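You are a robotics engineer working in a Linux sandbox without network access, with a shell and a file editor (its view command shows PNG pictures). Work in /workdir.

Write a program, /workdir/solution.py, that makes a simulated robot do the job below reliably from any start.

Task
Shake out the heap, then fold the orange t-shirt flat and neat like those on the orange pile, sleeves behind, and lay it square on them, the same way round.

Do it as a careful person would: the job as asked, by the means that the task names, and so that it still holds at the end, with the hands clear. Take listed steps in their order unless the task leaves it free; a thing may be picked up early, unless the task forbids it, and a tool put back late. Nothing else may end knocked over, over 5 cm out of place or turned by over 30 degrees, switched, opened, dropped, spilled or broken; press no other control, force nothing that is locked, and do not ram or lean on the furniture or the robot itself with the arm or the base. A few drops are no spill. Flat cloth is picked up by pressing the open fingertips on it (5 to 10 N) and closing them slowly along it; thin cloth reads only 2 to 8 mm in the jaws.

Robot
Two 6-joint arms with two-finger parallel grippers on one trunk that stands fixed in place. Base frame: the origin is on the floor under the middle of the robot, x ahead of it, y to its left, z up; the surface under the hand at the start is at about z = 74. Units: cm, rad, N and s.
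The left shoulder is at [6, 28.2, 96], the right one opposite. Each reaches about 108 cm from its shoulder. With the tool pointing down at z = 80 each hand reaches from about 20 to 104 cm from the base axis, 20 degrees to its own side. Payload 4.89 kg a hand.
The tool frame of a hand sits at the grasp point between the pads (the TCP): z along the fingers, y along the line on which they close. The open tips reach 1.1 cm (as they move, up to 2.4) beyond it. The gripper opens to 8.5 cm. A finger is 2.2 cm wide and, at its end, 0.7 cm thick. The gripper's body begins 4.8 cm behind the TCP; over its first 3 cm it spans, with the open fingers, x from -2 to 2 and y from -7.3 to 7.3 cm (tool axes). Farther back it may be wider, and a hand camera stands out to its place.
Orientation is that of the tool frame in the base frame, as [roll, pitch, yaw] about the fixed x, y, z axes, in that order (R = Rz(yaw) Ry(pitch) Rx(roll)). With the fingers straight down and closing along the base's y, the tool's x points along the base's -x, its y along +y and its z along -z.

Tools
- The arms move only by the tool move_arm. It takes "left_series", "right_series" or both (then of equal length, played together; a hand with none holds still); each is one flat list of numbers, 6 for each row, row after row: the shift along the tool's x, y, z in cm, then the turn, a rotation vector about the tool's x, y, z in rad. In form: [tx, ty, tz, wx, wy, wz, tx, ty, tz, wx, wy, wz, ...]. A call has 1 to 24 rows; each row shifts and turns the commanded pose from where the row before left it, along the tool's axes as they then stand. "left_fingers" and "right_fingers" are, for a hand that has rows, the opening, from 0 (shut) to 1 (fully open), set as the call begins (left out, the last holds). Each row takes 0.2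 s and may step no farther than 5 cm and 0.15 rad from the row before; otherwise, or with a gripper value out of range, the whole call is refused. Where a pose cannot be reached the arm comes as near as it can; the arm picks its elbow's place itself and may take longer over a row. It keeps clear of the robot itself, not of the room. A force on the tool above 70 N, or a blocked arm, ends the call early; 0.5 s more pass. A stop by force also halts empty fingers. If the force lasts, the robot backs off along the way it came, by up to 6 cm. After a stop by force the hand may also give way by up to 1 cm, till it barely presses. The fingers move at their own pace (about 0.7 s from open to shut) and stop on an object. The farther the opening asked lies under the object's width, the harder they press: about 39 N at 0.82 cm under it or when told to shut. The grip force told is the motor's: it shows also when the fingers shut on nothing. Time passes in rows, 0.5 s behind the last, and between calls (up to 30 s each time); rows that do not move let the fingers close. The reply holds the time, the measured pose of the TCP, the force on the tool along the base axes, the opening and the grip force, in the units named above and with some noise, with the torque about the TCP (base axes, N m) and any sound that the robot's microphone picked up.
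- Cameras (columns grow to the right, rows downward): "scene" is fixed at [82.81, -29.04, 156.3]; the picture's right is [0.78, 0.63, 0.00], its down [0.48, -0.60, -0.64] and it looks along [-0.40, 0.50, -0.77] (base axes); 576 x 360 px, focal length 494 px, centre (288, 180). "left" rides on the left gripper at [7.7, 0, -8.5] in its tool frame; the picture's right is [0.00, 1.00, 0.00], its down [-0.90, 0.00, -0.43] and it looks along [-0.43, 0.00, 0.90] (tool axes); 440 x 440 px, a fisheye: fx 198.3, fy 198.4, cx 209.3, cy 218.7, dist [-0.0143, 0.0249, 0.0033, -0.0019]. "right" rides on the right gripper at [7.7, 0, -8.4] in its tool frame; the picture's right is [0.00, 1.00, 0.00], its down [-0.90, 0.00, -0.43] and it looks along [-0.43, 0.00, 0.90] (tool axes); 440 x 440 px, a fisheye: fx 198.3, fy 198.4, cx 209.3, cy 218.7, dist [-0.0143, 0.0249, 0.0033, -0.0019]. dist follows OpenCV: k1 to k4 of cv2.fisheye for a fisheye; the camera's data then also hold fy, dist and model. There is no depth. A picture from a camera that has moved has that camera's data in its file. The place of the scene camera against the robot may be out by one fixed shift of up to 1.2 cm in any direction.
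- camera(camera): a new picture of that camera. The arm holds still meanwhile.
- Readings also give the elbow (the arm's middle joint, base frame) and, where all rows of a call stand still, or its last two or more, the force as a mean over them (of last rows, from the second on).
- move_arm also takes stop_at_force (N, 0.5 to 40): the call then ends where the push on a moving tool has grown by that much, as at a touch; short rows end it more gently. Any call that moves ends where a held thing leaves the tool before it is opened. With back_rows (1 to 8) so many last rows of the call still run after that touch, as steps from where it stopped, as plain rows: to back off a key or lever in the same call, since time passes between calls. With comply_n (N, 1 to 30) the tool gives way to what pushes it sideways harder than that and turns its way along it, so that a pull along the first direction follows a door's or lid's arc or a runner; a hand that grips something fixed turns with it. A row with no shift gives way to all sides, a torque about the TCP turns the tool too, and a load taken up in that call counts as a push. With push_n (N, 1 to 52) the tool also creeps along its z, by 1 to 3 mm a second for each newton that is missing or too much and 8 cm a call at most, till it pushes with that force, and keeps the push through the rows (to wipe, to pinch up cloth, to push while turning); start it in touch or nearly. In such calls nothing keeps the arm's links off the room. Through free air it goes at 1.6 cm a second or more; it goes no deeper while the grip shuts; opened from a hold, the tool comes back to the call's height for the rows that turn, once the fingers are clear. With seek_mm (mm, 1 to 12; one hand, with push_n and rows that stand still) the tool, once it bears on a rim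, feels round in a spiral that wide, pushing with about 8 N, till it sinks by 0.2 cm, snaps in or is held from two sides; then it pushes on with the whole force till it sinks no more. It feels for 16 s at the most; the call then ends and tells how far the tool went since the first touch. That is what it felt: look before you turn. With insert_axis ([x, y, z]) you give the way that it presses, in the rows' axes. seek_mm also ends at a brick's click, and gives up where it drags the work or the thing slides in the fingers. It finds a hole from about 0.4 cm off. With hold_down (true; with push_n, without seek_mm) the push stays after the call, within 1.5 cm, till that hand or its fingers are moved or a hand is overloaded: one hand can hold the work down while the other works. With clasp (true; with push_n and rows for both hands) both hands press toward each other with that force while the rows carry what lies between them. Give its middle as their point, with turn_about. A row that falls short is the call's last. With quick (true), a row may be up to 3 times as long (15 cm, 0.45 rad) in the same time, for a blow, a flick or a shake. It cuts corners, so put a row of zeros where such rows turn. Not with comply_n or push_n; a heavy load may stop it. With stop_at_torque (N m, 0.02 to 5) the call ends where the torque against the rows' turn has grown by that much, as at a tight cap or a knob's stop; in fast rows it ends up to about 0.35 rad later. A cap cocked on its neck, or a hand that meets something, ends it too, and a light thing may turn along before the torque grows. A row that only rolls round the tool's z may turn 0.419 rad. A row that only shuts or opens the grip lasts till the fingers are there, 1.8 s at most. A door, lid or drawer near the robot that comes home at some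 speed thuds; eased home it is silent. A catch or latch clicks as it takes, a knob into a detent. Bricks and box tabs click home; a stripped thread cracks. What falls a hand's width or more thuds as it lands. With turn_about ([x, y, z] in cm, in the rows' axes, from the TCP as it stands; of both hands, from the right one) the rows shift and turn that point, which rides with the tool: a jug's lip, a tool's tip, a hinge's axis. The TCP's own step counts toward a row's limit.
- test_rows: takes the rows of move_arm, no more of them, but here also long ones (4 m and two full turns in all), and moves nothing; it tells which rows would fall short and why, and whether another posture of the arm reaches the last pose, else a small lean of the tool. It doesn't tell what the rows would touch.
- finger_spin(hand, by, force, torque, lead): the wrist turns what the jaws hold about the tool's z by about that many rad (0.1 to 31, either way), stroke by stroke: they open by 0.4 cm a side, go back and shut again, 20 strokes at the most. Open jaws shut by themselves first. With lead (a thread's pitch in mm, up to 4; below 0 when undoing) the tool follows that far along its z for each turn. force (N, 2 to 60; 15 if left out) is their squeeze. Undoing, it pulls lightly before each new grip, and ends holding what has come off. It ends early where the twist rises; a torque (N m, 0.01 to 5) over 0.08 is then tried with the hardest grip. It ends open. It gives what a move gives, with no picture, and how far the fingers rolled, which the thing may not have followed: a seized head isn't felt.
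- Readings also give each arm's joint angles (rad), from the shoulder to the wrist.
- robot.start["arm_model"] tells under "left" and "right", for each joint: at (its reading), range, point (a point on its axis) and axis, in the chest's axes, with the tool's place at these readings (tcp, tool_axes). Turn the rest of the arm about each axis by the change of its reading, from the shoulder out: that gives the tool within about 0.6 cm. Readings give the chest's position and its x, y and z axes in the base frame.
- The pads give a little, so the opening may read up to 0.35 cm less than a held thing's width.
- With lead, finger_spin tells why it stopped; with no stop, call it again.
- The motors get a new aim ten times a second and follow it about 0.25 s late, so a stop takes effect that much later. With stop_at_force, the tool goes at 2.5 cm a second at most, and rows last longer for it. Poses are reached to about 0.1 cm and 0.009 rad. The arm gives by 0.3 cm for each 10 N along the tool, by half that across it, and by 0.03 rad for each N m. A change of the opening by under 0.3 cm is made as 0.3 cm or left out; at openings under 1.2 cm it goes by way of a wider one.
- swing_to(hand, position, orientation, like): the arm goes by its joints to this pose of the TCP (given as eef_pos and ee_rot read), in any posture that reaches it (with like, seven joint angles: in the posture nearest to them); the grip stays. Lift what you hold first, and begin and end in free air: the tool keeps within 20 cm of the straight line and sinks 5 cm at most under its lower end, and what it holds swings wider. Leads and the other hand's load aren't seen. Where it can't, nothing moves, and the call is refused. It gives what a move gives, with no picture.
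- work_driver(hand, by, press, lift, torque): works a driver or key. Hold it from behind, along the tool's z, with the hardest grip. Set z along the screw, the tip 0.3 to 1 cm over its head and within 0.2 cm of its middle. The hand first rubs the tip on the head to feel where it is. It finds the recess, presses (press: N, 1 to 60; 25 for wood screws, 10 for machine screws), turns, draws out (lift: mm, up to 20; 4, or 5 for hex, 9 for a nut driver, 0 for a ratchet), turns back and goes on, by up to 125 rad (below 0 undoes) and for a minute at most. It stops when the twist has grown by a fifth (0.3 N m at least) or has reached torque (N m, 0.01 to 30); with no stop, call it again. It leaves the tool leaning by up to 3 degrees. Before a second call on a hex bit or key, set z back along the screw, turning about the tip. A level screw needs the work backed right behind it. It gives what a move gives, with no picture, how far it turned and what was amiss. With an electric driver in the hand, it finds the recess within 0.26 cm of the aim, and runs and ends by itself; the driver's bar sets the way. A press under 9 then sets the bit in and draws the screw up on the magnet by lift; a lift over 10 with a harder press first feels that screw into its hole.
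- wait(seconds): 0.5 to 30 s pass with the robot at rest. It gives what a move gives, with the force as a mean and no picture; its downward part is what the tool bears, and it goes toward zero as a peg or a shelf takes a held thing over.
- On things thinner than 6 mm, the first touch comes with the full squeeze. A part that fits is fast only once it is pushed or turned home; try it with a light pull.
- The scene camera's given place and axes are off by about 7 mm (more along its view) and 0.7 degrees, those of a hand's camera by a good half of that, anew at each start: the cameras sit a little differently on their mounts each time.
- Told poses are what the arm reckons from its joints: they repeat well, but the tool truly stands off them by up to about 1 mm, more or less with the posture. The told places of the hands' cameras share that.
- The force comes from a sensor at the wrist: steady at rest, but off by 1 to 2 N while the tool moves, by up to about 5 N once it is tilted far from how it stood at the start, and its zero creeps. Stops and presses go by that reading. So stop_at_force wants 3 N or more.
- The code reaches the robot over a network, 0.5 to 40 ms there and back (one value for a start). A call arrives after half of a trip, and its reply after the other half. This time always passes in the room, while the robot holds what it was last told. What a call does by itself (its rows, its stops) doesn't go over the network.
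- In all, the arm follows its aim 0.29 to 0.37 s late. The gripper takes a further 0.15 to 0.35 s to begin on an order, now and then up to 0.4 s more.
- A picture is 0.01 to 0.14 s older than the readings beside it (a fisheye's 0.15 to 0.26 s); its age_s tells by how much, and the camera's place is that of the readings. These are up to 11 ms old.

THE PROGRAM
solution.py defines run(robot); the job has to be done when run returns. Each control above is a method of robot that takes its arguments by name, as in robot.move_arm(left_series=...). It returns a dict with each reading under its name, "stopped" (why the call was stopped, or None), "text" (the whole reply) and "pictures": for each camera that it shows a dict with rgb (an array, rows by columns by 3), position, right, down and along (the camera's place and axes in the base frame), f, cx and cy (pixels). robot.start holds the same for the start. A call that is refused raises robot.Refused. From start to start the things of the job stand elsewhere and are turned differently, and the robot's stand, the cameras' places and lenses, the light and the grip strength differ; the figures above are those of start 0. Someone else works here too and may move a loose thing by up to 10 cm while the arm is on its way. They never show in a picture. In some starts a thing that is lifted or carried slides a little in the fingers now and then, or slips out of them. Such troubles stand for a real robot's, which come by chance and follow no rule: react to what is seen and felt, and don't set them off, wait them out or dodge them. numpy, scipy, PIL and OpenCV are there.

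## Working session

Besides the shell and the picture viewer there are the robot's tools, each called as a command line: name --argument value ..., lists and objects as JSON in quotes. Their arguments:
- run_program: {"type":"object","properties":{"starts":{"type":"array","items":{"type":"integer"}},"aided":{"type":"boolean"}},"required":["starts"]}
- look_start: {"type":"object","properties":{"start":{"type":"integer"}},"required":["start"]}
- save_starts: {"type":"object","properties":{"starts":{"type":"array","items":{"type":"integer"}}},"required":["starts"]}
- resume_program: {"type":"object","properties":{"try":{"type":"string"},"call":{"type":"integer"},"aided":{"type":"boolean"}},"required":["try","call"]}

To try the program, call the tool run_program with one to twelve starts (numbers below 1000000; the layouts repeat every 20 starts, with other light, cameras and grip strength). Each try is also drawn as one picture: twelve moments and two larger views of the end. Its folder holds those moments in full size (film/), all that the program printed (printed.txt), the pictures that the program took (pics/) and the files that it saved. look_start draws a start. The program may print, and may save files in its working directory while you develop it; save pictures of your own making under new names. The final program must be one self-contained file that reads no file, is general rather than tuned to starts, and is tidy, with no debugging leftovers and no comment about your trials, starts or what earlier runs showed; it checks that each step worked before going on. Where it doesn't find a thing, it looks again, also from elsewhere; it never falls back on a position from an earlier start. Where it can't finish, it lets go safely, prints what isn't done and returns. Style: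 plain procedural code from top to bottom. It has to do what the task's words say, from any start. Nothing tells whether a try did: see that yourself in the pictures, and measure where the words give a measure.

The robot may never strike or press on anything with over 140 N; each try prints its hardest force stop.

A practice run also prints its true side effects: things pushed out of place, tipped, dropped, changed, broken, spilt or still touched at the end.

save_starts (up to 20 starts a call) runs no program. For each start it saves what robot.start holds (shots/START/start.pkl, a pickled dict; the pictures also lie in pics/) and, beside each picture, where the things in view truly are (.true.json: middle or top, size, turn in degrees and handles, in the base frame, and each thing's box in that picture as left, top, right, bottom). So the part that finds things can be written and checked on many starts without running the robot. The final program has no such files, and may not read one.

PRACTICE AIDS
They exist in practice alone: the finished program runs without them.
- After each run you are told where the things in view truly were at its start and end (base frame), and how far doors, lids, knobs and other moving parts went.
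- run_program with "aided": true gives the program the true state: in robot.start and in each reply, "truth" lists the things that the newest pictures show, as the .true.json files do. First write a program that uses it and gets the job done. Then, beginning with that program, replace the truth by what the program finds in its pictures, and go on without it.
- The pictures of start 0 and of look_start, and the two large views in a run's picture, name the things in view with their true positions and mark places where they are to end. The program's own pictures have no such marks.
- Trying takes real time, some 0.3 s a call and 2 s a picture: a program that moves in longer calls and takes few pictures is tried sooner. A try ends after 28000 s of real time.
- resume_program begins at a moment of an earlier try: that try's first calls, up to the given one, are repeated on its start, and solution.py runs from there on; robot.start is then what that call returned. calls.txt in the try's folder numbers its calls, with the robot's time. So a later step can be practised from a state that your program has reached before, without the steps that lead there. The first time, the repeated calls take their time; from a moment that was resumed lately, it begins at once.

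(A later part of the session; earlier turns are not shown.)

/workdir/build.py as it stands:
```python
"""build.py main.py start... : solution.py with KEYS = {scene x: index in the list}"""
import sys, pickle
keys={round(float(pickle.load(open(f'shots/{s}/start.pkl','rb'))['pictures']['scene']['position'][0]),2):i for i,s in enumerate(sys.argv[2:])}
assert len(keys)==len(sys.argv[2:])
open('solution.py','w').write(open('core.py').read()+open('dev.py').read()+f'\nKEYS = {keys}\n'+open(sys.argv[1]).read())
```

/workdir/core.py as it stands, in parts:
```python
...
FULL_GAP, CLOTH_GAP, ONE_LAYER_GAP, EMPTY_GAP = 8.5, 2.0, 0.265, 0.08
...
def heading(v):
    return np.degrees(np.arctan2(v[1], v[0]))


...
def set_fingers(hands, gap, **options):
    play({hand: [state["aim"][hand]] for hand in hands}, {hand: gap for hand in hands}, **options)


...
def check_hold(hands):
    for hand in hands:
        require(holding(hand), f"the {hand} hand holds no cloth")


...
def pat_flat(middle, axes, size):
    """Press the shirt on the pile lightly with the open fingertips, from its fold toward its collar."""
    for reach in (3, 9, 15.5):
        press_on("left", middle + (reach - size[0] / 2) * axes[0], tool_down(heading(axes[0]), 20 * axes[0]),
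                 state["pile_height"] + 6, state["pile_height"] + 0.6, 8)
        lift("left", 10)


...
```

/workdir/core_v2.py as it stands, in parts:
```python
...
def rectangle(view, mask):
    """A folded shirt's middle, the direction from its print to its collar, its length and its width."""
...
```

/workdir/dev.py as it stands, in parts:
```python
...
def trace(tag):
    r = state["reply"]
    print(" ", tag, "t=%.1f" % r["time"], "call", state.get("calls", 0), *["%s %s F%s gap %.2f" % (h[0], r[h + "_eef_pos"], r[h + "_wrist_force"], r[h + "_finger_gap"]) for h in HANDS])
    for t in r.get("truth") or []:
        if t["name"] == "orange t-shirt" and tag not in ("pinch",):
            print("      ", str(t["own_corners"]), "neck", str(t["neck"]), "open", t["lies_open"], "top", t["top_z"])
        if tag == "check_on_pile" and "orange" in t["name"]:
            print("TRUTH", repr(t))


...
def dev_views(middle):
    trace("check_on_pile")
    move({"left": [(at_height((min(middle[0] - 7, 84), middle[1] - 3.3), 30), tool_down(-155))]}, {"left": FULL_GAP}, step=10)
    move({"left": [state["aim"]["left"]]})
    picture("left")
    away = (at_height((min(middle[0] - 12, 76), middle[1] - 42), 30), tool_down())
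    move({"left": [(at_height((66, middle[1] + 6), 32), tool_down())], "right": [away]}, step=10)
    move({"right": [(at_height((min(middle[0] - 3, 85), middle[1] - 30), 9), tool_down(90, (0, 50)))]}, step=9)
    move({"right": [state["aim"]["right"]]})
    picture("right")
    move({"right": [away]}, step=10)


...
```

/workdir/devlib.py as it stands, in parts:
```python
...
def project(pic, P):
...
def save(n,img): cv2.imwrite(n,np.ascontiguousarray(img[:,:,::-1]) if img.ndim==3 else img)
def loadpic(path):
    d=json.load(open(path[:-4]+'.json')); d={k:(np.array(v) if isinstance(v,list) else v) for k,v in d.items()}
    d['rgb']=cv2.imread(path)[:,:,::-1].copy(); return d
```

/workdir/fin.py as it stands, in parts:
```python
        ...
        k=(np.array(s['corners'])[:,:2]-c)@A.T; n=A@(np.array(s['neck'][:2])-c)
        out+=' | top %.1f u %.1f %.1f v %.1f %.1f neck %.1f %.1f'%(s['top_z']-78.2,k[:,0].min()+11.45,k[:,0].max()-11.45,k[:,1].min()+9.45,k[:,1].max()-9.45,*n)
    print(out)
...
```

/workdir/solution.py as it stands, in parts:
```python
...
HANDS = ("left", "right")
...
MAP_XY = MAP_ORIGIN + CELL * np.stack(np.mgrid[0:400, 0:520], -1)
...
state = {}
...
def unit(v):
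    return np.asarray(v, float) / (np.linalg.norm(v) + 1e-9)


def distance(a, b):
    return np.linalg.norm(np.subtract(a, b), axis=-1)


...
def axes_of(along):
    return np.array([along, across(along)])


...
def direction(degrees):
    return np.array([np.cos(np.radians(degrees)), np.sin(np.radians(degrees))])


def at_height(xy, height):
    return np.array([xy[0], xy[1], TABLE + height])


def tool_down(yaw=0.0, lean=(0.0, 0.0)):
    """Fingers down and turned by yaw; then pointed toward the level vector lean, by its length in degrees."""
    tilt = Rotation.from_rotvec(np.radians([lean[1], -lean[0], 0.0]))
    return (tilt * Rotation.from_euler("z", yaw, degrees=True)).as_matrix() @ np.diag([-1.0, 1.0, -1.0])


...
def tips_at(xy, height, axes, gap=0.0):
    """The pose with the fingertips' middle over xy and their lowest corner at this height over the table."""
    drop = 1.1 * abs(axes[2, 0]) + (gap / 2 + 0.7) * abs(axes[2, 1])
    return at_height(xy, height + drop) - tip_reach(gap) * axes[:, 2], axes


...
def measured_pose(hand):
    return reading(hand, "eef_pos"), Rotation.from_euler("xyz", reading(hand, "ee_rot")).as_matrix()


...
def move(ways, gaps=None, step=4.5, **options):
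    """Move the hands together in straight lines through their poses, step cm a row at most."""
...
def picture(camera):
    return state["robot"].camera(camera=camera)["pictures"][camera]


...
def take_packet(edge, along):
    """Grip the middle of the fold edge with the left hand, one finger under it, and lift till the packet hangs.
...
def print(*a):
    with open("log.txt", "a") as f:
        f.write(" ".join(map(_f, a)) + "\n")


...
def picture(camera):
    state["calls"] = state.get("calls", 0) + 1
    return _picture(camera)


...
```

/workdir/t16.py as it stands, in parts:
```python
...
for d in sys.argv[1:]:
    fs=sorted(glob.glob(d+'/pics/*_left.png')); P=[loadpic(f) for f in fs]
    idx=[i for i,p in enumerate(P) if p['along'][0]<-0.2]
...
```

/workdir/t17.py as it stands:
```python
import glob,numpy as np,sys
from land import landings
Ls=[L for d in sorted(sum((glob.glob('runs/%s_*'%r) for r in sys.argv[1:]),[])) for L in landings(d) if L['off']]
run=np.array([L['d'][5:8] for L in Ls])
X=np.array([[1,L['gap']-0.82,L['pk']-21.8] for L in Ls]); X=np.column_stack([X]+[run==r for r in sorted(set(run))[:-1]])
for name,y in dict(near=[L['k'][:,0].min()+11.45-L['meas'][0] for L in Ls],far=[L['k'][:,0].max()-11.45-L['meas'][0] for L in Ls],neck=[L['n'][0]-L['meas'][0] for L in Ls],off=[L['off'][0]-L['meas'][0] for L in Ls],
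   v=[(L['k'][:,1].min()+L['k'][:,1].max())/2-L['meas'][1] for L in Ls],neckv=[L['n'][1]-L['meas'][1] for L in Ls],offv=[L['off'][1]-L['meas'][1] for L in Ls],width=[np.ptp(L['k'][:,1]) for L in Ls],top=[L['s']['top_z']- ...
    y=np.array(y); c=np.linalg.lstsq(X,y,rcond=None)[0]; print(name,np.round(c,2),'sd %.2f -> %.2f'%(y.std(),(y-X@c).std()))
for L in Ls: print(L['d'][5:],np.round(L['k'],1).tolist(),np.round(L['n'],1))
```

```bash
cd /workdir && R="runs/038_start0 runs/038_start1 runs/038_start2 runs/038_start6 runs/038_start8 runs/038_start9 runs/038_start2[01] runs/038_start22 runs/038_start2[689]"; python3 summ.py $R | cut -c30-500; python3 land.py $R; python3 fin.py $R >/dev/null; python3 res2.py $R; python3 t17.py 038 | head -9
```

```text
DER_FOLD:1 c (move_pair, stretch) (stopped in row 1 (right hand): the held thing left the tool; the commanded pose is now the measured one)] << (row 1 (right hand): the held thing left the tool>>
irt is not shaken out, folded or laid on the pile.
DER_FOLD:1 c H+ H+ 0.11 n(0.75,0.28|0.24) 0.09 n(1.69,9.41|0.20) S1  s 24.59 [31.74 33.57] S2 [44.03 20.46] 0.16 PK 21.58 9.92 . . ON 7.40 [-0.10 0.88] [-12.38 -10.98] [13.16 9.66] The shirt lies folded on the pile.
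DER_FOLD:1 c H+ H+ 0.16 n(0.24,0.54|0.17) 0.08 n(0.89,8.82|0.26) S1  s 24.63 [31.84 33.03] S2 [43.50 19.75] 0.14 PK 21.55 9.73 . . ON 6.40 [1.27 0.90] [-11.94 -10.83] [12.70 9.06] The shirt lies folded on the pile.
DER_FOLD:1 c H+ H+ 0.12 n(-0.70,0.04|0.19) 0.11 n(1.23,10.38|0.18) S1  s 23.91 [30.23 34.32] S2 [43.50 20.50] 0.13 PK 21.60 9.95 . . ON 7.40 [1.00 1.25] [-12.25 -9.75] [13.25 11.00] The shirt lies folded on the pile.
DER_FOLD:1 c H+ H+ 0.14 n(0.10,-0.28|0.15) 0.14 n(1.40,9.78|0.14) S1  s 23.45 [31.41 33.50] S2 [43.75 20.00] 0.23 PK 20.24 9.77 . . ON!! 8.00 [-0.65 0.75] <<the shirt does not lie square on the pile>>
 the pile.
DER_FOLD:1 c H+ H+ 0.10 n(-1.01,-0.08|0.16) 0.11 n(0.27,9.35|0.18) S1  s 22.94 [30.78 33.38] S2 [20.53 42.36] 0.14 PK 20.82 9.97 . . ON 6.80 [0.40 1.29] [-12.35 -10.27] [13.36 9.77] The shirt lies folded on the pile.
LDER_FOLD:1 c H+ H+ 0.11 n(1.07,-0.25|0.15) 0.14 n(1.87,10.78|0.12) S1  s 25.10 [31.85 35.38] S2 [44.25 20.50] 0.16 PK 22.21 9.85 . . ON 7.60 [1.25 -0.25] [-11.00 -10.75] [13.25 9.25] The shirt lies folded on the pile.
LDER_FOLD:1 c H+ H+ 0.11 n(0.68,0.84|0.26) 0.17 n(0.97,10.57|0.22) S1  s 24.26 [31.45 34.90] S2 [43.75 20.50] 0.15 PK 22.43 10.12 . . ON 7.40 [1.37 0.30] [-11.36 -10.27] [13.98 9.97] The shirt lies folded on the pile.
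LDER_FOLD:1 c H+ H+ 0.15 n(-0.46,-0.39|0.17) 0.10 n(0.98,9.92|0.14) S1  s 23.92 [31.05 34.16] S2 [43.25 19.25] 0.14 PK 21.54 9.69 . . . . . ON 7.20 [1.57 1.17] [-11.83 -9.68] [13.31 10.72] The shirt lies folded on the pile.
LDER_FOLD:1 c H+ H+ 0.09 n(0.09,-0.18|0.19) 0.10 n(1.17,9.83|0.17) S1  s 24.65 [30.83 33.84] S2 [19.75 43.25] 0.13 PK 21.62 9.69 . . ON 6.60 [2.00 0.25] [-11.00 -10.12] [12.25 9.62] The shirt lies folded on the pile.
LDER_FOLD:1 c H+ H+ 0.13 n(0.88,-0.19|0.17) 0.15 n(1.51,9.92|0.14) S1  s 24.67 [31.80 34.51] S2 [44.00 18.75] 0.10 PK 21.61 9.18 . . . ON!! 8.00 [0.93 -0.40] [-12.99 -10.83] [11.74 8.94] <<the shirt stands out over the pile>>
 the pile.
LDER_FOLD:1 c H+ H+ 0.09 n(-0.21,-0.20|0.14) 0.09 n(0.67,9.94|0.15) S1  s 23.89 [31.70 33.93] S2 [19.25 42.75] 0.06 PK 21.82 9.37 . . ON 7.20 [1.23 0.47] [-11.73 -10.58] [12.91 9.34] The shirt lies folded on the pile.
038_1 #1 pk 21.6 gap 0.88 meas [-1.5 -0.3] size [21.48, 18.19] ax -0.5| top 4.0 near -0.4 far -0.2 v 0.4 -0.4 neck 9.4 -0.9 | off [-0.1, 0.88] True
038_2 #1 pk 21.6 gap 0.75 meas [-0.2 -0.6] size [21.3, 18.25] ax -1.9| top 3.7 near -0.6 far 1.2 v 0.8 -0.2 neck 10.3 -0.4 | off [1.27, 0.9] True
038_6 #1 pk 21.6 gap 0.65 meas [-0.5  0.2] size [21.75, 18.25] ax -0.0| top 4.0 near -0.6 far -0.6 v 1.5 1.0 neck 9.0 0.9 | off [1.0, 1.25] True
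038_8 #1 pk 20.2 gap 0.87 meas [-0.8 -0.3] size [21.74, 18.38] ax 0.5| top 4.0 near 0.3 far -3.4 v -0.2 0.1 neck 8.5 -1.1 | off [-0.65, 0.75] False
038_9 #1 pk 20.8 gap 0.83 meas [-0.5 -0.7] size [21.63, 18.46] ax 0.4| top 4.7 near -1.6 far -2.0 v 0.6 0.1 neck 8.2 -2.5 | off [0.4, 1.29] True
038_20#1 pk 22.2 gap 0.71 meas [-0.4  0. ] size [21.75, 18.25] ax -0.0| top 3.7 near 1.1 far -0.4 v 0.3 -1.3 neck 9.7 -0.7 | off [1.25, -0.25] True
038_21#1 pk 22.4 gap 0.80 meas [-0.7  0. ] size [21.53, 18.46] ax 0.1| top 5.0 near 0.3 far -1.4 v 0.9 0.1 neck 8.8 0.3 | off [1.37, 0.3] True
038_22#1 pk 21.5 gap 0.76 meas [-0.1  0.3] size [21.82, 18.42] ax 0.4| top 3.8 near 0.3 far 0.0 v 1.0 1.0 neck 10.4 -0.8 | off [1.57, 1.17] True
038_26#1 pk 21.6 gap 0.72 meas [-0.2 -0.2] size [21.25, 18.0] ax -0.0| top 4.3 near 0.5 far 0.4 v 0.7 -0.1 neck 10.3 -3.8 | off [2.0, 0.25] True
038_28#1 pk 21.6 gap 0.64 meas [-1.4 -0.2] size [21.28, 18.09] ax -0.7| top 3.8 near -0.8 far -2.0 v -0.5 -1.3 neck 9.7 -1.7 | off [0.93, -0.4] False
038_29#1 pk 21.8 gap 0.71 meas [-0.8 -0.1] size [21.62, 18.31] ax -0.8| top 3.6 near -0.9 far -0.5 v 1.1 -0.7 neck 9.7 -1.8 | off [1.23, 0.47] True
near [0.79 3.11 0.59] sd 0.76 -> 0.69
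far [0.16 0.12 1.18] sd 1.13 -> 0.91
neck [10.08 -1.74  0.37] sd 0.72 -> 0.66
off [ 1.59 -2.7   0.7 ] sd 0.60 -> 0.30
v [ 0.43  1.57 -0.17] sd 0.54 -> 0.51
neckv [-0.69  2.58  0.52] sd 1.15 -> 1.11
offv [ 0.8   2.78 -0.55] sd 0.67 -> 0.49
width [18.07  1.17 -0.59] sd 0.55 -> 0.40
top [4.28 2.77 0.19] sd 0.42 -> 0.38
```

View /workdir/viz/z.png

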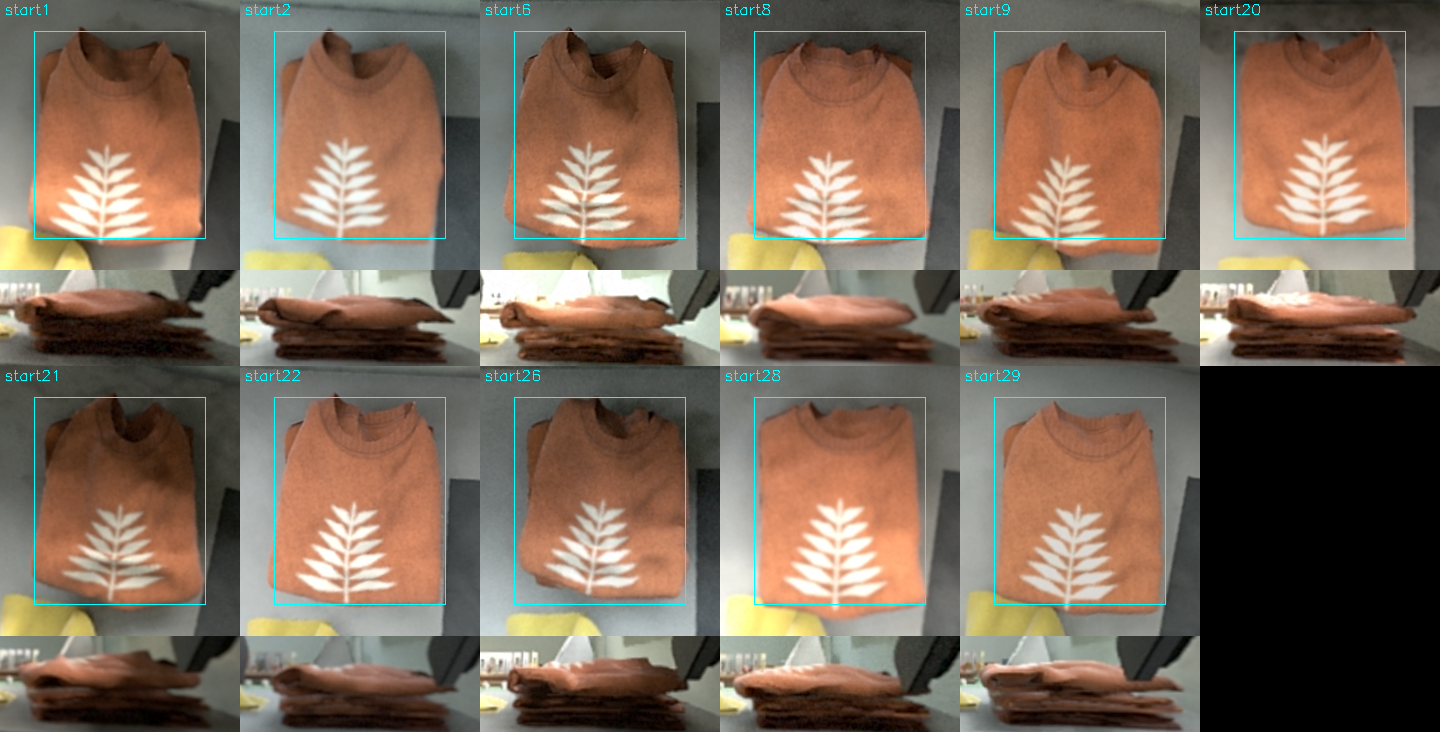

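View /workdir/viz/r.png

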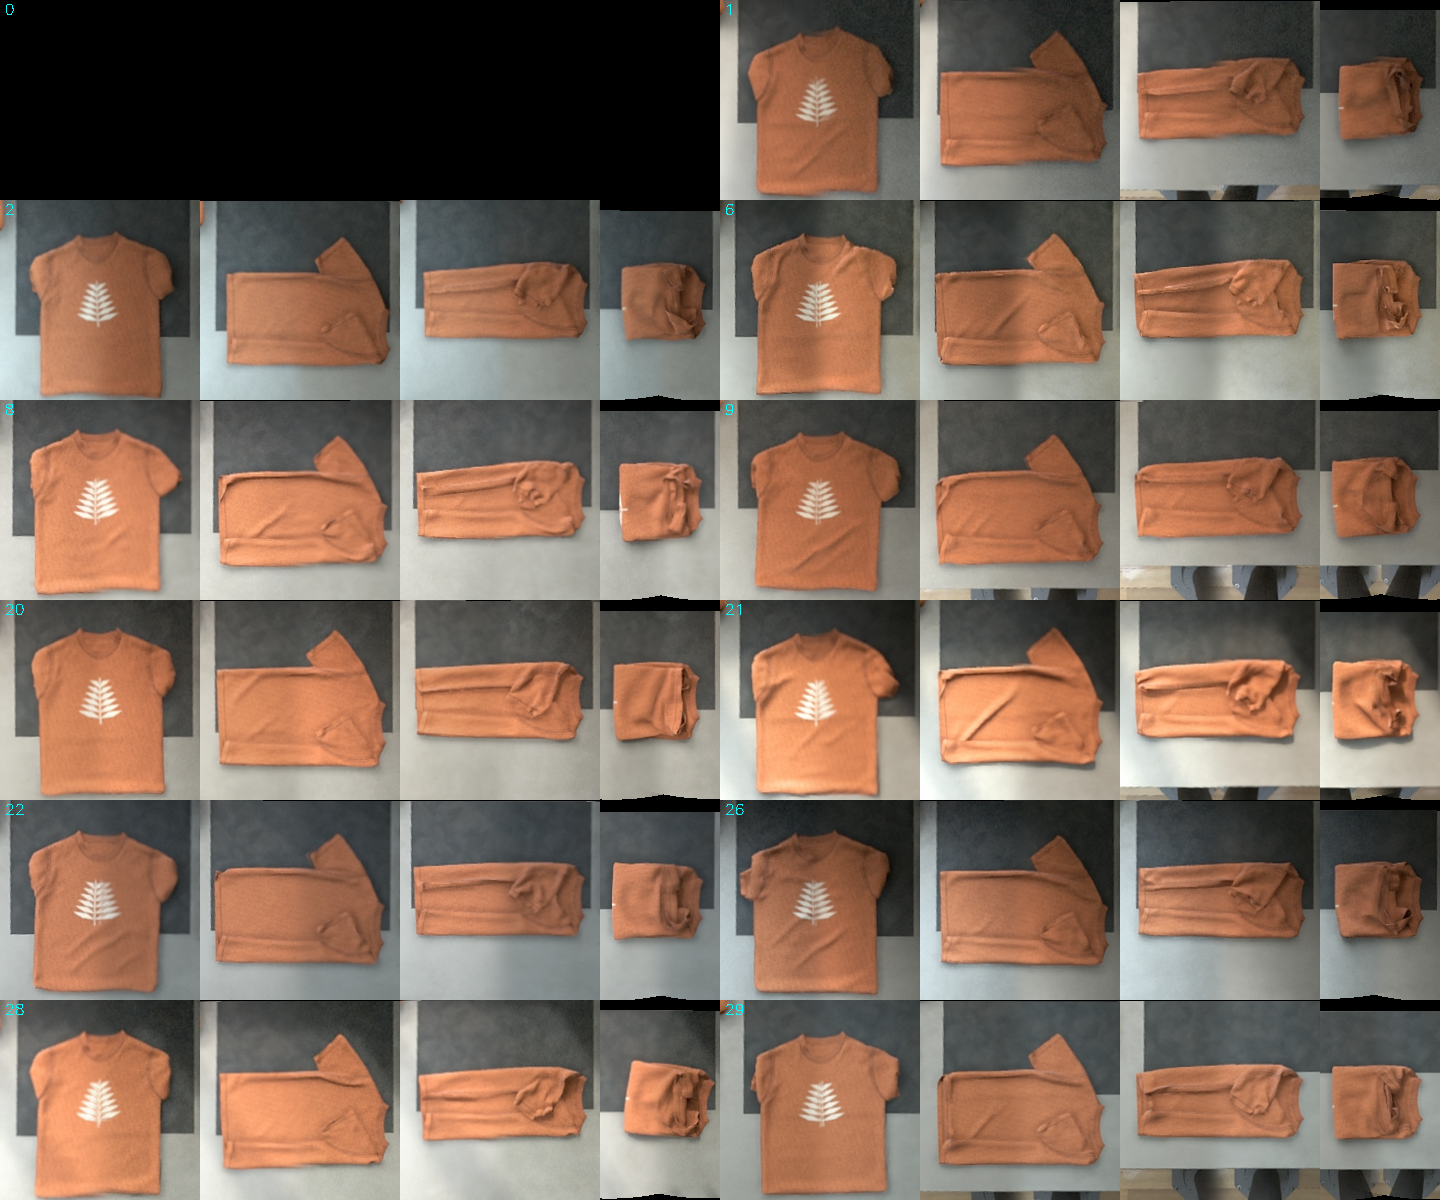

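```bash
cd /workdir; cat m9.py; grep -n -E "measure_pile|take_packet|measure_packet|lay_on_pile|pat_flat|press_on|fit_outline" runs/038_start22/log.txt | cut -c1-260 | tail -14; sed -n 76,112p runs/038_start22/calls.txt | cut -c1-200; grep find_work runs/038_start22/log.txt; cat devlib.py
```

```text
def run(robot):
    state.update(robot=robot, reply=robot.start, lifts=0, grips=np.zeros((2, 2)))
    state["aim"] = {hand: measured_pose(hand) for hand in HANDS}
    mid = (state["aim"]["left"][0] + state["aim"]["right"][0]) / 2
    state["work"] = np.array([56.0, mid[1]]); state["by_pile"] = MAP_XY[..., 1] > mid[1] + 28
    half = (state["aim"]["left"][0][1] - state["aim"]["right"][0][1]) / 2 - 2.42 * 0.574
    state["grip_yaw"] = {hand: 180 * round((pose_numbers(hand, state["aim"][hand])[3] - 90) / 180) for hand in HANDS}
    try:
        work = fold_place()
        move_pair([pair_pose(work + (x, 0), half, height, lean, tilt=tilt) for x, height, lean, tilt in PATH], step=3.5)
        let_go(work - (14.5, 0), half, 11, 3.5)
        mask, corner, axes, neck = measure_folded_side()
        local = (outline(mask) - corner) @ axes.T
        print("RESULT", np.percentile(local[local[:, 0] < 6, 1], 90), local[np.argmax(local @ (0.5, 1))], neck)
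    except Exception:
        print("CRASH", _tb.format_exc()[-900:])
PATH = ((27, 38, 28, 0), (15, 25, 25, 0), (-9, 5, 15, 8), (-13, 1.2, 10, 12))
GRIP_DEPTH = 3.7
67:press_on -> 4.09
68:  check measure_pile True height=3.40 size=[21.82 18.42]
70:measure_pile -> ([85.68 42.28], [1.00 0.06 -0.06 1.00], [21.82 18.42], [83.98 42.25])
71:NOTE (press_on, outer) (stopped in row 2 (right hand): the force on the tool changed by as much as was asked; the commanded pose now lies on the row's line, as far along as the tool got)
74:press_on -> 1.13
75:  take_packet t=155.5 call 93 l [49.82, -4.93, 104.42] F[-0.3, -0.5, -1.6] gap 0.76 r [49.94, -34.92, 113.94] F[0.4, 1.0, -1.0] gap 8.48
77:  lay_on_pile t=168.7 call 98 l [67.29, 41.21, 92.44] F[-0.3, 0.3, 0.2] gap 4.24 r [49.94, -34.92, 113.94] F[0.7, 0.8, 0.0] gap 8.48
79:NOTE (press_on, outer) (stopped in row 2 (left hand): the force on the tool changed by as much as was asked; the commanded pose now lies on the row's line, as far along as the tool got)
82:press_on -> 5.30
83:NOTE (press_on, outer) (stopped in row 2 (left hand): the force on the tool changed by as much as was asked; the commanded pose now lies on the row's line, as far along as the tool got)
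86:press_on -> 5.06
87:NOTE (press_on, outer) (stopped in row 2 (left hand): the force on the tool changed by as much as was asked; the commanded pose now lies on the row's line, as far along as the tool got)
90:press_on -> 5.06
91:  pat_flat t=188.7 call 107 l [89.8, 42.5, 90.18] F[-0.5, -0.3, -0.5] gap 8.53 r [49.95, -34.91, 113.94] F[0.7, 0.7, -0.2] gap 8.48
76 125.0 s camera
77 126.6 s move_arm
78 127.5 s move_arm
79 127.5 s camera
80 128.7 s move_arm
81 129.5 s move_arm
82 129.6 s camera
83 131.9 s move_arm
84 133.6 s move_arm
85 135.0 s move_arm
86 136.9 s move_arm
87 140.7 s move_arm
88 143.6 s move_arm
89 145.3 s move_arm
90 147.1 s move_arm
91 150.4 s move_arm
92 152.6 s move_arm
93 155.5 s move_arm
94 160.9 s move_arm
95 161.8 s move_arm
96 165.2 s move_arm
97 166.7 s move_arm
98 168.7 s move_arm
99 172.4 s move_arm
100 175.5 s move_arm
101 176.9 s move_arm
102 178.3 s move_arm
103 181.5 s move_arm
104 182.7 s move_arm
105 184.2 s move_arm
106 187.4 s move_arm
107 188.7 s move_arm
108 190.6 s move_arm
109 192.3 s move_arm
110 192.3 s camera
111 193.4 s move_arm
112 194.2 s move_arm
find_work_place -> [56.00 7.00]
import numpy as np, cv2, pickle, json
def project(pic, P):
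    P=np.asarray(P,float)-np.asarray(pic['position'])
    x=P@np.asarray(pic['right']); y=P@np.asarray(pic['down']); z=P@np.asarray(pic['along'])
    if 'dist' in pic:
        r=np.hypot(x,y)+1e-9; t=np.arctan2(r,z); k=pic['dist']; t2=t*t
        d=t*(1+t2*(k[0]+t2*(k[1]+t2*(k[2]+t2*k[3]))))
        d=np.where(t<1.4,d,10)
        return np.stack([pic['cx']+pic['f']*d*x/r, pic['cy']+pic['fy']*d*y/r],-1)
    z=np.maximum(z,1e-3)
    return np.stack([pic['cx']+pic['f']*x/z, pic['cy']+pic['f']*y/z],-1)
def ortho(pic,z=74,x0=10,x1=115,y0=-75,y1=75,res=0.2):
    xs=np.arange(x1,x0,-res); ys=np.arange(y1,y0,-res)
    X,Y=np.meshgrid(xs,ys,indexing='ij')
    uv=project(pic,np.stack([X,Y,np.full_like(X,z)],-1)).astype(np.float32)
    return cv2.remap(pic['rgb'],uv[...,0],uv[...,1],cv2.INTER_CUBIC)
def grid(img,x0=10,x1=115,y0=-75,y1=75,res=0.2,step=10):
    img=img.copy()
    for x in range(int(np.ceil(x0/step))*step,int(x1)+1,step):
        r=int((x1-x)/res); cv2.line(img,(0,r),(12,r),(255,255,0),1); cv2.putText(img,str(x),(14,r+4),0,0.4,(255,255,0),1)
        for y in range(int(np.ceil(y0/step))*step,int(y1)+1,step):
            c=int((y1-y)/res); cv2.circle(img,(c,r),1,(0,255,255),-1)
    for y in range(int(np.ceil(y0/step))*step,int(y1)+1,step):
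        c=int((y1-y)/res); cv2.putText(img,str(y),(c-10,12),0,0.4,(255,255,0),1)
    return img
def save(n,img): cv2.imwrite(n,np.ascontiguousarray(img[:,:,::-1]) if img.ndim==3 else img)
def loadpic(path):
    d=json.load(open(path[:-4]+'.json')); d={k:(np.array(v) if isinstance(v,list) else v) for k,v in d.items()}
    d['rgb']=cv2.imread(path)[:,:,::-1].copy(); return d
```

```bash
cd /workdir && grep -E "fit_outline" runs/038_start22/log.txt | tail -1 && cat > m9.py <<'E'
def setup(robot, work, pile, ax, size, height=4.09):
    state.update(robot=robot, reply=robot.start, lifts=0, grips=np.zeros((2, 2)), work=np.array(work), pile=np.array(pile), pile_height=height)
    state["aim"] = {hand: measured_pose(hand) for hand in HANDS}
    state["by_pile"] = distance(MAP_XY, pile) < 16
    return np.array(pile), axes_of(unit(ax)), np.array(size)


def run(robot):
    middle, axes, size = setup(robot, (56.0, 7.0), (85.68, 42.28), (1, 0.06), (21.82, 18.42))
    try:
        take_packet(np.array(FIT[:2]), direction(np.degrees(FIT[2])))
        spot = np.array([60.0, 14.0])
        move({"left": [tips_at(spot, 30, tool_down(-90, (0, 0)))]}, step=3)
        for pitch in (0, 25, 45, -25):
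            move({"left": [tips_at(spot, 30, tool_down(-90, (pitch, 0)))]}, step=3)
            for xy, yaw in (((60, -12), 90), ((74, -8), 120)):
                move({"right": [(at_height(xy, 14), tool_down(yaw, 62 * direction(yaw)))]}, step=9)
                move({"right": [state["aim"]["right"]] * 2})
                picture("right")
    except Exception:
        print("CRASH", _tb.format_exc()[-900:])
E
python3 - <<'E'
import re
l=[x for x in open('/workdir/runs/038_start22/log.txt') if x.startswith('fit_outline')][-1]
v=[float(x) for x in re.findall(r'-?\d+\.\d+',l)]
open('/workdir/m9.py','a').write('FIT = %s\n'%v[:3])
E
python3 build.py m9.py; tail -2 solution.py
```

```text
fit_outline -> ([50.23 8.65 -1.60 9.24], 0.14)
        print("CRASH", _tb.format_exc()[-900:])
FIT = [50.23, 8.65, -1.6]
```

resume_program --try "038_start22" --call 86 --aided true

```text
start 22: the program ran to its end; ended at 188 s after 37 calls; force stops 0; side effects: te shirt is still touched; picture: runs/039_start22/film.png
truly, at the start (base frame, cm): orange t-shirt middle [54.8, 1.5, 77.6], its own corners (two of the hem, then the upper outer ends) [[48.8, 1.3, 74.4], [54.5, 1.8, 74.3], [58.2, -7.8, 74.3], [50.5, 8.6, 74.3]], the middle of its top edge [63.2, 0.1, 74.4], 19% lying open; clamp board middle [58.5, -33.5, 76.9], turned -90.0 degrees; blue clamp bar middle [74.7, -33.5, 74.7], turned -90.0 degrees; black knob nut middle [63.0, -52.7, 74.8], turned 90.0 degrees; round blue block middle [55.0, -53.5, 74.8], turned 90.0 degrees; black knob nut middle [69.5, -52.7, 74.8], turned 90.0 degrees; yellow napkin middle [57.4, 45.8, 76.1], its own corners [[53.3, 51.2, 74.0], [49.5, 39.9, 75.0], [55.0, 38.0, 74.1], [69.3, 56.1, 74.1]], 26% lying open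; shallow wooden tray middle [90.2, -32.4, 76.2], turned -87.0 degrees
truly, at the end (base frame, cm): orange t-shirt middle [59.7, 13.8, 99.0], its own corners (two of the hem, then the upper outer ends) [[55.4, 16.4, 88.6], [55.0, 9.7, 91.1], [58.4, 16.8, 100.2], [58.1, 10.4, 96.4]], the middle of its top edge [60.8, 12.3, 87.9], 13% lying open; blue clamp bar middle [74.7, -33.5, 74.7], turned -90.0 degrees; shallow wooden tray middle [90.2, -32.4, 76.2], turned -87.0 degrees; clamp board middle [58.5, -33.5, 76.9], turned -90.0 degrees; yellow napkin middle [57.4, 45.8, 76.1], its own corners [[53.3, 51.2, 74.0], [49.5, 39.9, 75.0], [55.0, 38.0, 74.1], [69.3, 56.1, 74.1]], 26% lying open
```

```bash
cd /workdir && cat runs/039_start22/log.txt | cut -c1-200; cat sheet.py; ls runs/039_start22/pics | grep png; python3 - <<'E'
import glob,numpy as np,cv2
from devlib import *
fs=sorted(glob.glob('runs/039_start22/pics/*_right.png'))[-8:]
ims=[]
for f in fs:
    p=loadpic(f); c=np.array([60,14,95.]); d=c-p['position']; d[2]=0; d/=np.linalg.norm(d); r=np.array([d[1],-d[0],0])
    a=np.linspace(-17,17,340); z=np.linspace(15,-15,300); A,Z=np.meshgrid(a,z)
    uv=project(p,c+A[...,None]*r+Z[...,None]*np.array([0,0,1])).astype(np.float32)
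    ims.append((255*(cv2.remap(p['rgb'],uv[...,0],uv[...,1],cv2.INTER_CUBIC)/255)**0.7).astype(np.uint8))
save('viz/z.png',np.vstack([np.hstack(ims[0::2]),np.hstack(ims[1::2])]))
E
```

```text
NOTE (press_on, outer) (stopped in row 2 (right hand): the force on the tool changed by as much as was asked; the commanded pose now lies on the row's line, as far along as the tool got)
  note t=144.6 call 3 l [50.37, 10.3, 90.11] F[-1.0, 3.2, 1.6] gap 6.57 r [49.85, -5.82, 76.6] F[0.9, -0.7, 2.1] gap 8.53
       [[47.3, -9.6, 76.2], [53.6, -5.4, 76.6], [46.9, -1.0, 75.6], [53.2, -4.7, 74.5]] neck [50.3, -12.3, 74.4] open 0.29 top 78.20
press_on -> 1.17
  take_packet t=156.2 call 8 l [49.94, -4.9, 104.4] F[-0.3, 0.0, -0.6] gap 0.80 r [49.94, -35.06, 113.85] F[0.4, 1.2, -0.5] gap 8.48
       [[47.9, -7.9, 88.5], [53.5, -7.9, 89.1], [47.1, -6.3, 98.2], [53.5, -5.8, 94.3]] neck [50.5, -5.6, 85.9] open 0.11 top 106.50
import sys, glob, cv2, numpy as np
def sheet(files, out, cols=3, scale=1.0):
    ims=[]
    for f in files:
        im=cv2.imread(f)
        if im.shape[1]!=440: im=cv2.resize(im,(440,int(im.shape[0]*440/im.shape[1])),interpolation=cv2.INTER_AREA)
        im=cv2.copyMakeBorder(im,0,max(0,440-im.shape[0]),0,0,0)[:440]
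        cv2.putText(im,f.split('/')[-1][:-4],(2,12),0,0.45,(0,255,255),1); ims.append(im)
    while len(ims)%cols: ims.append(np.zeros_like(ims[0]))
    im=np.vstack([np.hstack(ims[i:i+cols]) for i in range(0,len(ims),cols)])
    if scale!=1: im=cv2.resize(im,None,fx=scale,fy=scale,interpolation=cv2.INTER_CUBIC if scale>1 else cv2.INTER_AREA)
    cv2.imwrite(out,im)
if __name__=='__main__':
    sheet(sys.argv[3:], 'viz/s.png', int(sys.argv[1]), float(sys.argv[2]))
123_right.png
126_right.png
131_right.png
134_right.png
138_right.png
142_right.png
146_right.png
150_right.png
```

View /workdir/viz/z.png

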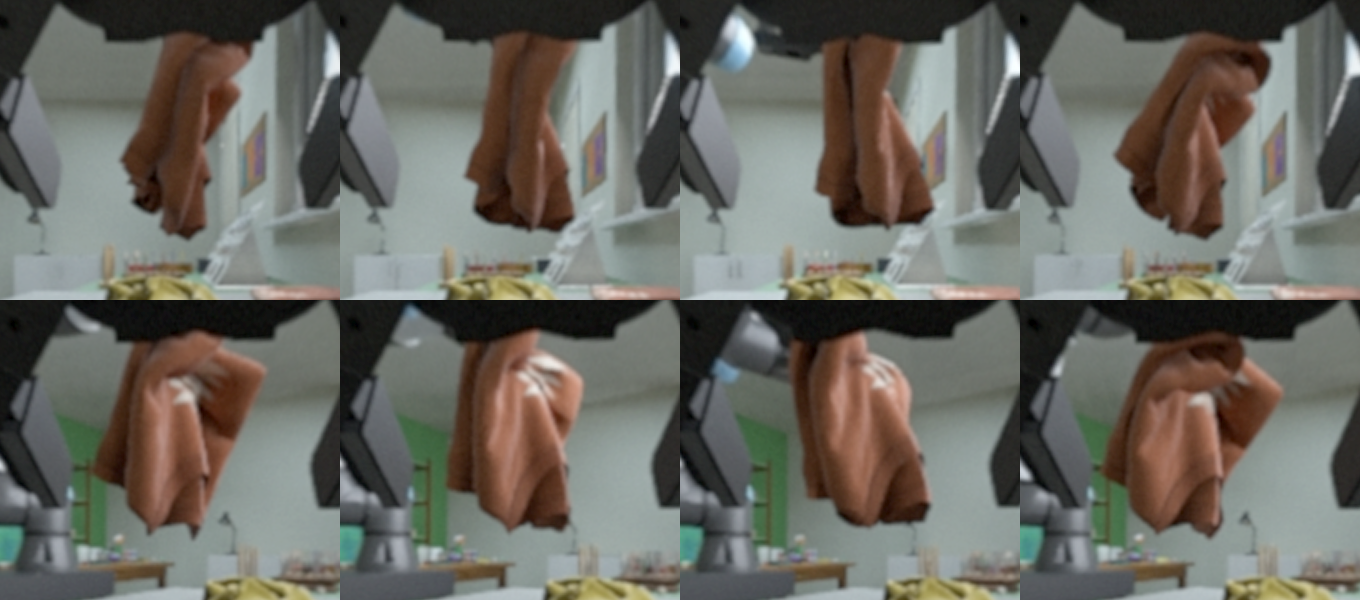

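```bash
cd /workdir; cat kin.py | head -60; cat > m9.py <<'E'
def setup(robot, work, pile, ax, size, height=4.09):
    state.update(robot=robot, reply=robot.start, lifts=0, grips=np.zeros((2, 2)), work=np.array(work), pile=np.array(pile), pile_height=height)
    state["aim"] = {hand: measured_pose(hand) for hand in HANDS}
    state["by_pile"] = distance(MAP_XY, pile) < 16
    return np.array(pile), axes_of(unit(ax)), np.array(size)


def lay_on_pile(middle, axes, size):
    def over(reach, height, pitch, gap=0.0):
        return tips_at(middle + (reach - size[0] / 2) * axes[0], state["pile_height"] + height,
                       tool_down(heading(axes[0]) - 90 + YAW, pitch * axes[0]), gap)
    move({"left": [over(*w) for w in WAY[:2]]}, step=3)
    move({"left": [over(*w) for w in WAY[2:]]}, step=2.5)
    check_hold(["left"])
    set_fingers(["left"], 4.2)
    move({"left": [over(-3, 1.1, 62, 4.2), over(-6, 12, 35)]}, step=3.5)


def run(robot):
    middle, axes, size = setup(robot, (56.0, 7.0), (85.68, 42.28), (1, 0.06), (21.82, 18.42))
    try:
        print("check measure_packet True length=21.5")
        take_packet(np.array(FIT[:2]), direction(np.degrees(FIT[2])))
        lay_on_pile(middle, axes, size)
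        pat_flat(middle, axes, size)
        print("PILE", middle, axes[0], size, state["pile_height"])
        picture("scene")
        dev_views(middle)
    except Exception:
        print("CRASH", _tb.format_exc()[-900:])
FIT = [50.23, 8.65, -1.6]
YAW = 2
WAY = [(2, 24.3, 0), (21, 22, 3), (20.3, 17, 5), (14, 11, 15), (8.4, 5, 40), (5, 1.1, 60, 4.2), (5.7, 0.8, 62, 4.2)]
E
cat > top.py <<'E'
"""top and side views of the end of runs, with truth numbers"""
import sys,glob,re,cv2,numpy as np
from devlib import *
rows=[]
for d in sys.argv[1:]:
    log=open(d+'/log.txt').read()
    T=[eval(l[6:]) for l in log.split('\n') if l.startswith('TRUTH')]
    S=[t for t in T if t['name']=='orange t-shirt']; P=[t for t in T if t['name'].startswith('folded') and t['centre'][2]>76]
    if 'CRASH' in log: print(d,log[log.index('CRASH'):][:900])
    if not S or not P: continue
    P=P[-1]; a=np.radians(P['yaw']+90); A=np.array([[np.cos(a),np.sin(a)],[-np.sin(a),np.cos(a)]]); c=np.array(P['centre'][:2])
    for s in S:
        k=(np.array(s['corners'])[:,:2]-c)@A.T; n=A@(np.array(s['neck'][:2])-c)
        print(d[5:],'pile',P['centre'][:2],P['yaw'],'top %.1f u %.1f %.1f v %.1f %.1f neck %.1f %.1f'%(s['top_z']-78.2,k[:,0].min()+11.45,k[:,0].max()-11.45,k[:,1].min()+9.45,k[:,1].max()-9.45,*n),'open',s['lies_open'])
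    L=[loadpic(f) for f in sorted(glob.glob(d+'/pics/*_left.png'))]; L=[p for p in L if p['along'][0]<-0.2]
    R=[loadpic(f) for f in sorted(glob.glob(d+'/pics/*_right.png'))]; R=[p for p in R if p['along'][1]>0.8 and p['position'][2]<88]
    for j,p in enumerate(L):
        g=np.linspace(15,-15,360); U,V=np.meshgrid(g,g[20:-20],indexing='ij'); xy=c+U[...,None]*A[0]+V[...,None]*A[1]
        uv=project(p,np.dstack([xy,np.full(U.shape,80.)])).astype(np.float32); im=cv2.remap(p['rgb'],uv[...,0],uv[...,1],cv2.INTER_CUBIC)
        cv2.rectangle(im,(int(160-9.45*12),int(180-11.45*12)),(int(160+9.45*12),int(180+11.45*12)),(0,255,255),1)
        sv=np.zeros((128,320,3),np.uint8)
        if j<len(R):
            q=R[j]; U,Z=np.meshgrid(np.linspace(-15,15,320),np.linspace(85,73,128)); xy=c+U[...,None]*A[0]-5*A[1]
            uv=project(q,np.dstack([xy,Z])).astype(np.float32); sv=cv2.remap(q['rgb'],uv[...,0],uv[...,1],cv2.INTER_CUBIC)
        im=(255*(np.vstack([im,sv])/255.)**0.75).astype(np.uint8); cv2.putText(im,d[5:],(4,14),0,0.5,(0,255,255),1); rows.append(im)
n=min(4,len(rows))
while len(rows)%n: rows.append(rows[0]*0)
save('viz/z.png',np.vstack([np.hstack(rows[i:i+n]) for i in range(0,len(rows),n)]))
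E
python3 - <<'E'
s=open('/workdir/dev.py').read()
s=s.replace('''    trace("check_on_pile")
    move({"left": [(at_height((min(middle[0] - 7, 84), middle[1] - 3.3), 30), tool_down(-155))]}, {"left": FULL_GAP}, step=10)
    move({"left": [state["aim"]["left"]]})
    picture("left")
''','''    move({"left": [(at_height((min(middle[0] - 7, 84), middle[1] - 3.3), 30), tool_down(-155))]}, {"left": FULL_GAP}, step=10)
    move({"left": [state["aim"]["left"]]})
    picture("left")
    move({"left": [state["aim"]["left"]]})
    trace("check_on_pile")
''')
open('/workdir/dev.py','w').write(s)
E
sed -i '/        picture("scene")/d' m9.py; python3 build.py m9.py
```

```text
import numpy as np, pickle
from scipy.spatial.transform import Rotation as Rot
from scipy.optimize import least_squares
from base import down
M=pickle.load(open('shots/0/start.pkl','rb'))['arm_model']
IDX=[0,1,3,4,5,6]
def fk(hand,q,points=False):
    m=M[hand]; R=np.eye(3); t=np.zeros(3); pts=[]
    for j,i in enumerate(IDX):
        a=np.array(m['axis'][i]); a/=np.linalg.norm(a); p=np.array(m['point'][i])
        pts.append(R@p+t+[0,0,96])
        Q=Rot.from_rotvec(a*(q[j]-m['at'][i])).as_matrix()
        t=t+R@(p-Q@p); R=R@Q
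    out=(R@np.array(m['tcp'])+t+[0,0,96], R@np.array(m['tool_axes']).T)
    return out+(pts,) if points else out
def ik(hand,p,R,q0=None):
    m=M[hand]
    if q0 is None: q0=np.array(m['at'])[IDX]
    lo=np.array(m['range'])[IDX,0]; hi=np.array(m['range'])[IDX,1]; hi[2]=min(hi[2],2.74)
    def f(q):
        a,A=fk(hand,q); return np.r_[a-p,20*Rot.from_matrix(A.T@R).as_rotvec()]
    r=least_squares(f,np.clip(q0,lo+1e-3,hi-1e-3),bounds=(lo,hi))
    return r.x,np.linalg.norm(r.fun)
```

resume_program --try "038_start22" --call 86 --aided true

```text
start 22: the program ran to its end; ended at 163 s after 10 calls; force stops 0; side effects: te shirt is still touched; picture: runs/040_start22/film.png
truly, at the start (base frame, cm): orange t-shirt middle [54.8, 1.5, 77.6], its own corners (two of the hem, then the upper outer ends) [[48.8, 1.3, 74.4], [54.5, 1.8, 74.3], [58.2, -7.8, 74.3], [50.5, 8.6, 74.3]], the middle of its top edge [63.2, 0.1, 74.4], 19% lying open; clamp board middle [58.5, -33.5, 76.9], turned -90.0 degrees; blue clamp bar middle [74.7, -33.5, 74.7], turned -90.0 degrees; black knob nut middle [63.0, -52.7, 74.8], turned 90.0 degrees; round blue block middle [55.0, -53.5, 74.8], turned 90.0 degrees; black knob nut middle [69.5, -52.7, 74.8], turned 90.0 degrees; yellow napkin middle [57.4, 45.8, 76.1], its own corners [[53.3, 51.2, 74.0], [49.5, 39.9, 75.0], [55.0, 38.0, 74.1], [69.3, 56.1, 74.1]], 26% lying open; shallow wooden tray middle [90.2, -32.4, 76.2], turned -87.0 degrees
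truly, at the end (base frame, cm): orange t-shirt middle [94.3, 42.6, 95.1], its own corners (two of the hem, then the upper outer ends) [[91.5, 44.1, 85.4], [91.4, 38.7, 86.8], [92.6, 44.9, 95.7], [93.4, 39.1, 92.0]], the middle of its top edge [95.6, 41.9, 83.7], 11% lying open; folded orange t-shirt middle [85.8, 42.0, 77.1], turned -87.0 degrees; folded orange t-shirt middle [87.0, 42.6, 75.0], turned -89.0 degrees; clamp board middle [58.5, -33.5, 76.9], turned -90.0 degrees; round blue block middle [55.0, -53.5, 74.8], turned 90.0 degrees; black knob nut middle [63.0, -52.7, 74.8], turned 90.0 degrees
```

```bash
cd /workdir && python3 top.py runs/038_start22 runs/040_start22
```

```text
038_start22 pile [85.8, 42.0] -87.0 top 3.8 u 0.3 0.0 v 1.0 1.0 neck 10.4 -0.8 open 0.27
runs/040_start22 CRASH ^^^^^^^^^^^^^^^^^^^^^^^^^^^^^^^^^^^^^^^^^^^^^^^^^^^^^^^^^^^^^^^^^^^^^^^^^^^^^^^^^^^^^^^^^^^^^
                 for row in np.linspace(start, end, count + 1)[1:]] for hand, stop in stops.items()}, gaps, **options)
                 ^^^^^^^^^^^^^^^^^^^^^^^^^^^^^^^^^^^^^^^^^^^^^^^^^^^^^^^^^^^^^^^^^^^^^^^^^^^^^^^^^^^^^^^^^^^^^^^^^^^^^
  File "solution.py", line 1028, in play
    _play(tracks, gaps, **options)
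    ~~~~~^^^^^^^^^^^^^^^^^^^^^^^^^
  File "solution.py", line 139, in play
    require(not stopped and not short, f"a move ended early ({stopped or 'out of reach'})")
    ~~~~~~~^^^^^^^^^^^^^^^^^^^^^^^^^^^^^^^^^^^^^^^^^^^^^^^^^^^^^^^^^^^^^^^^^^^^^^^^^^^^^^^^
  File "solution.py", line 1022, in require
    _require(condition, trouble)
    ~~~~~~~~^^^^^^^^^^^^^^^^^^^^
  File "solution.py", line 49, in require
    raise Setback(trouble)
<run_path>.Setback: a move ended early (out of r
```

View /workdir/viz/z.png

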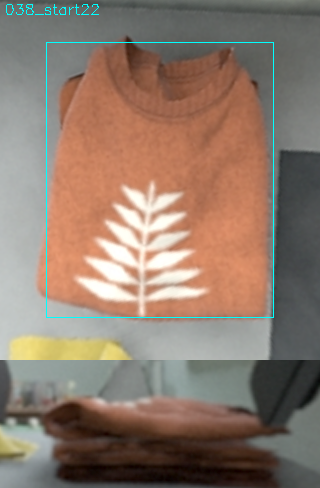

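```bash
cd /workdir && grep NOTE runs/040_start22/log.txt | tail -1 | cut -c1-400; cat > t18.py <<'E'
import numpy as np, json, glob, core as C, kin
piles={}
for s in range(60):
    for f in glob.glob(f'shots/{s}/pics/*.true.json')+glob.glob(f'shots/{s}/*.true.json'):
        T=json.load(open(f)); T=T if isinstance(T,list) else T.get('things',T)
        for t in T:
            if t['name'].startswith('folded') and t['centre'][2]>76: piles[s%20]=(np.array(t['centre'][:2]),t['yaw']+90)
for k in sorted(piles):
    c,a=piles[k]; ax=C.direction(a); out=[]
    for reach,h in ((21,21),(20.3,16),(18,19),(17,13),(14,10)):
        for pitch in range(-10,50,2):
            p,R=C.tips_at(c+(reach-11.45)*ax,4.2+h,C.tool_down(a-88,pitch*ax))
            q,e=kin.ik('left',p,R,np.array([0.1,0.9,0.4,1.2,1.57,1.5]))
            if e<0.05: break
        out.append(pitch)
    print(k,c,a,out)
E
python3 t18.py
```

```text
NOTE (lay_on_pile, run) (left hand out of reach, approached as far as the arm can: row 1 (row 1: joint 3 at its end (1 is at the shoulder); short by 1.9 cm and 0.0 rad))
0 [85.9 42.7] 0.0 [6, 0, -2, -8, -10]
4 [88.5 39.2] -3.0 [10, 6, 4, -2, -10]
5 [84.  36.2] 9.0 [2, -4, -6, -10, -10]
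6 [85.2 38.3] 0.0 [4, 0, -2, -8, -10]
7 [91.7 44.3] 5.0 [16, 12, 10, 4, -4]
8 [84.  48.8] 7.0 [2, -2, -4, -10, -10]
9 [93.3 43.9] 10.0 [20, 16, 12, 8, 0]
11 [88.5 40.4] 1.0 [10, 6, 4, -2, -10]
12 [87.9 48.3] 4.0 [10, 6, 2, -4, -10]
13 [84.5 46.9] 8.0 [2, -2, -4, -10, -10]
14 [89.6 36.8] -12.0 [48, 48, 48, 48, 48]
15 [83.8 47.8] 5.0 [2, -2, -6, -10, -10]
16 [89.7 47.7] 5.0 [14, 8, 6, 0, -8]
17 [85.4 45.4] 3.0 [4, 0, -2, -8, -10]
18 [82.7 49.6] 4.0 [0, -4, -8, -10, -10]
19 [84.4 46.7] 6.0 [2, -2, -4, -10, -10]
```

```bash
cd /workdir && sed -i 's/^WAY = .*/WAY = [(2, 24.3, 0), (20.5, 21, 7), (20.3, 16.5, 5), (14, 10.5, 15), (8.4, 5, 40), (5, 1.1, 60, 4.2), (5.7, 0.8, 62, 4.2)]/' m9.py && python3 build.py m9.py
```

```text
(no output)
```

resume_program --try "038_start22" --call 86 --aided true

```text
start 22: the program ran to its end; ended at 202 s after 31 calls; force stops 0; side effects: none; picture: runs/041_start22/film.png
truly, at the start (base frame, cm): orange t-shirt middle [54.8, 1.5, 77.6], its own corners (two of the hem, then the upper outer ends) [[48.8, 1.3, 74.4], [54.5, 1.8, 74.3], [58.2, -7.8, 74.3], [50.5, 8.6, 74.3]], the middle of its top edge [63.2, 0.1, 74.4], 19% lying open; clamp board middle [58.5, -33.5, 76.9], turned -90.0 degrees; blue clamp bar middle [74.7, -33.5, 74.7], turned -90.0 degrees; black knob nut middle [63.0, -52.7, 74.8], turned 90.0 degrees; round blue block middle [55.0, -53.5, 74.8], turned 90.0 degrees; black knob nut middle [69.5, -52.7, 74.8], turned 90.0 degrees; yellow napkin middle [57.4, 45.8, 76.1], its own corners [[53.3, 51.2, 74.0], [49.5, 39.9, 75.0], [55.0, 38.0, 74.1], [69.3, 56.1, 74.1]], 26% lying open; shallow wooden tray middle [90.2, -32.4, 76.2], turned -87.0 degrees
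truly, at the end (base frame, cm): orange t-shirt middle [83.7, 41.8, 79.6], its own corners (two of the hem, then the upper outer ends) [[92.9, 44.7, 78.3], [90.2, 37.2, 78.6], [83.7, 45.0, 79.0], [87.9, 37.7, 80.7]], the middle of its top edge [95.6, 39.7, 78.6], 28% lying open; yellow napkin middle [57.4, 45.8, 76.1], its own corners [[53.3, 51.2, 74.0], [49.5, 39.9, 75.0], [55.0, 38.0, 74.1], [69.3, 56.1, 74.1]], 26% lying open; folded orange t-shirt middle [85.8, 42.0, 77.1], turned -87.0 degrees; folded orange t-shirt middle [87.0, 42.6, 75.0], turned -89.0 degrees; blue clamp bar middle [74.7, -33.5, 74.7], turned -90.0 degrees
```

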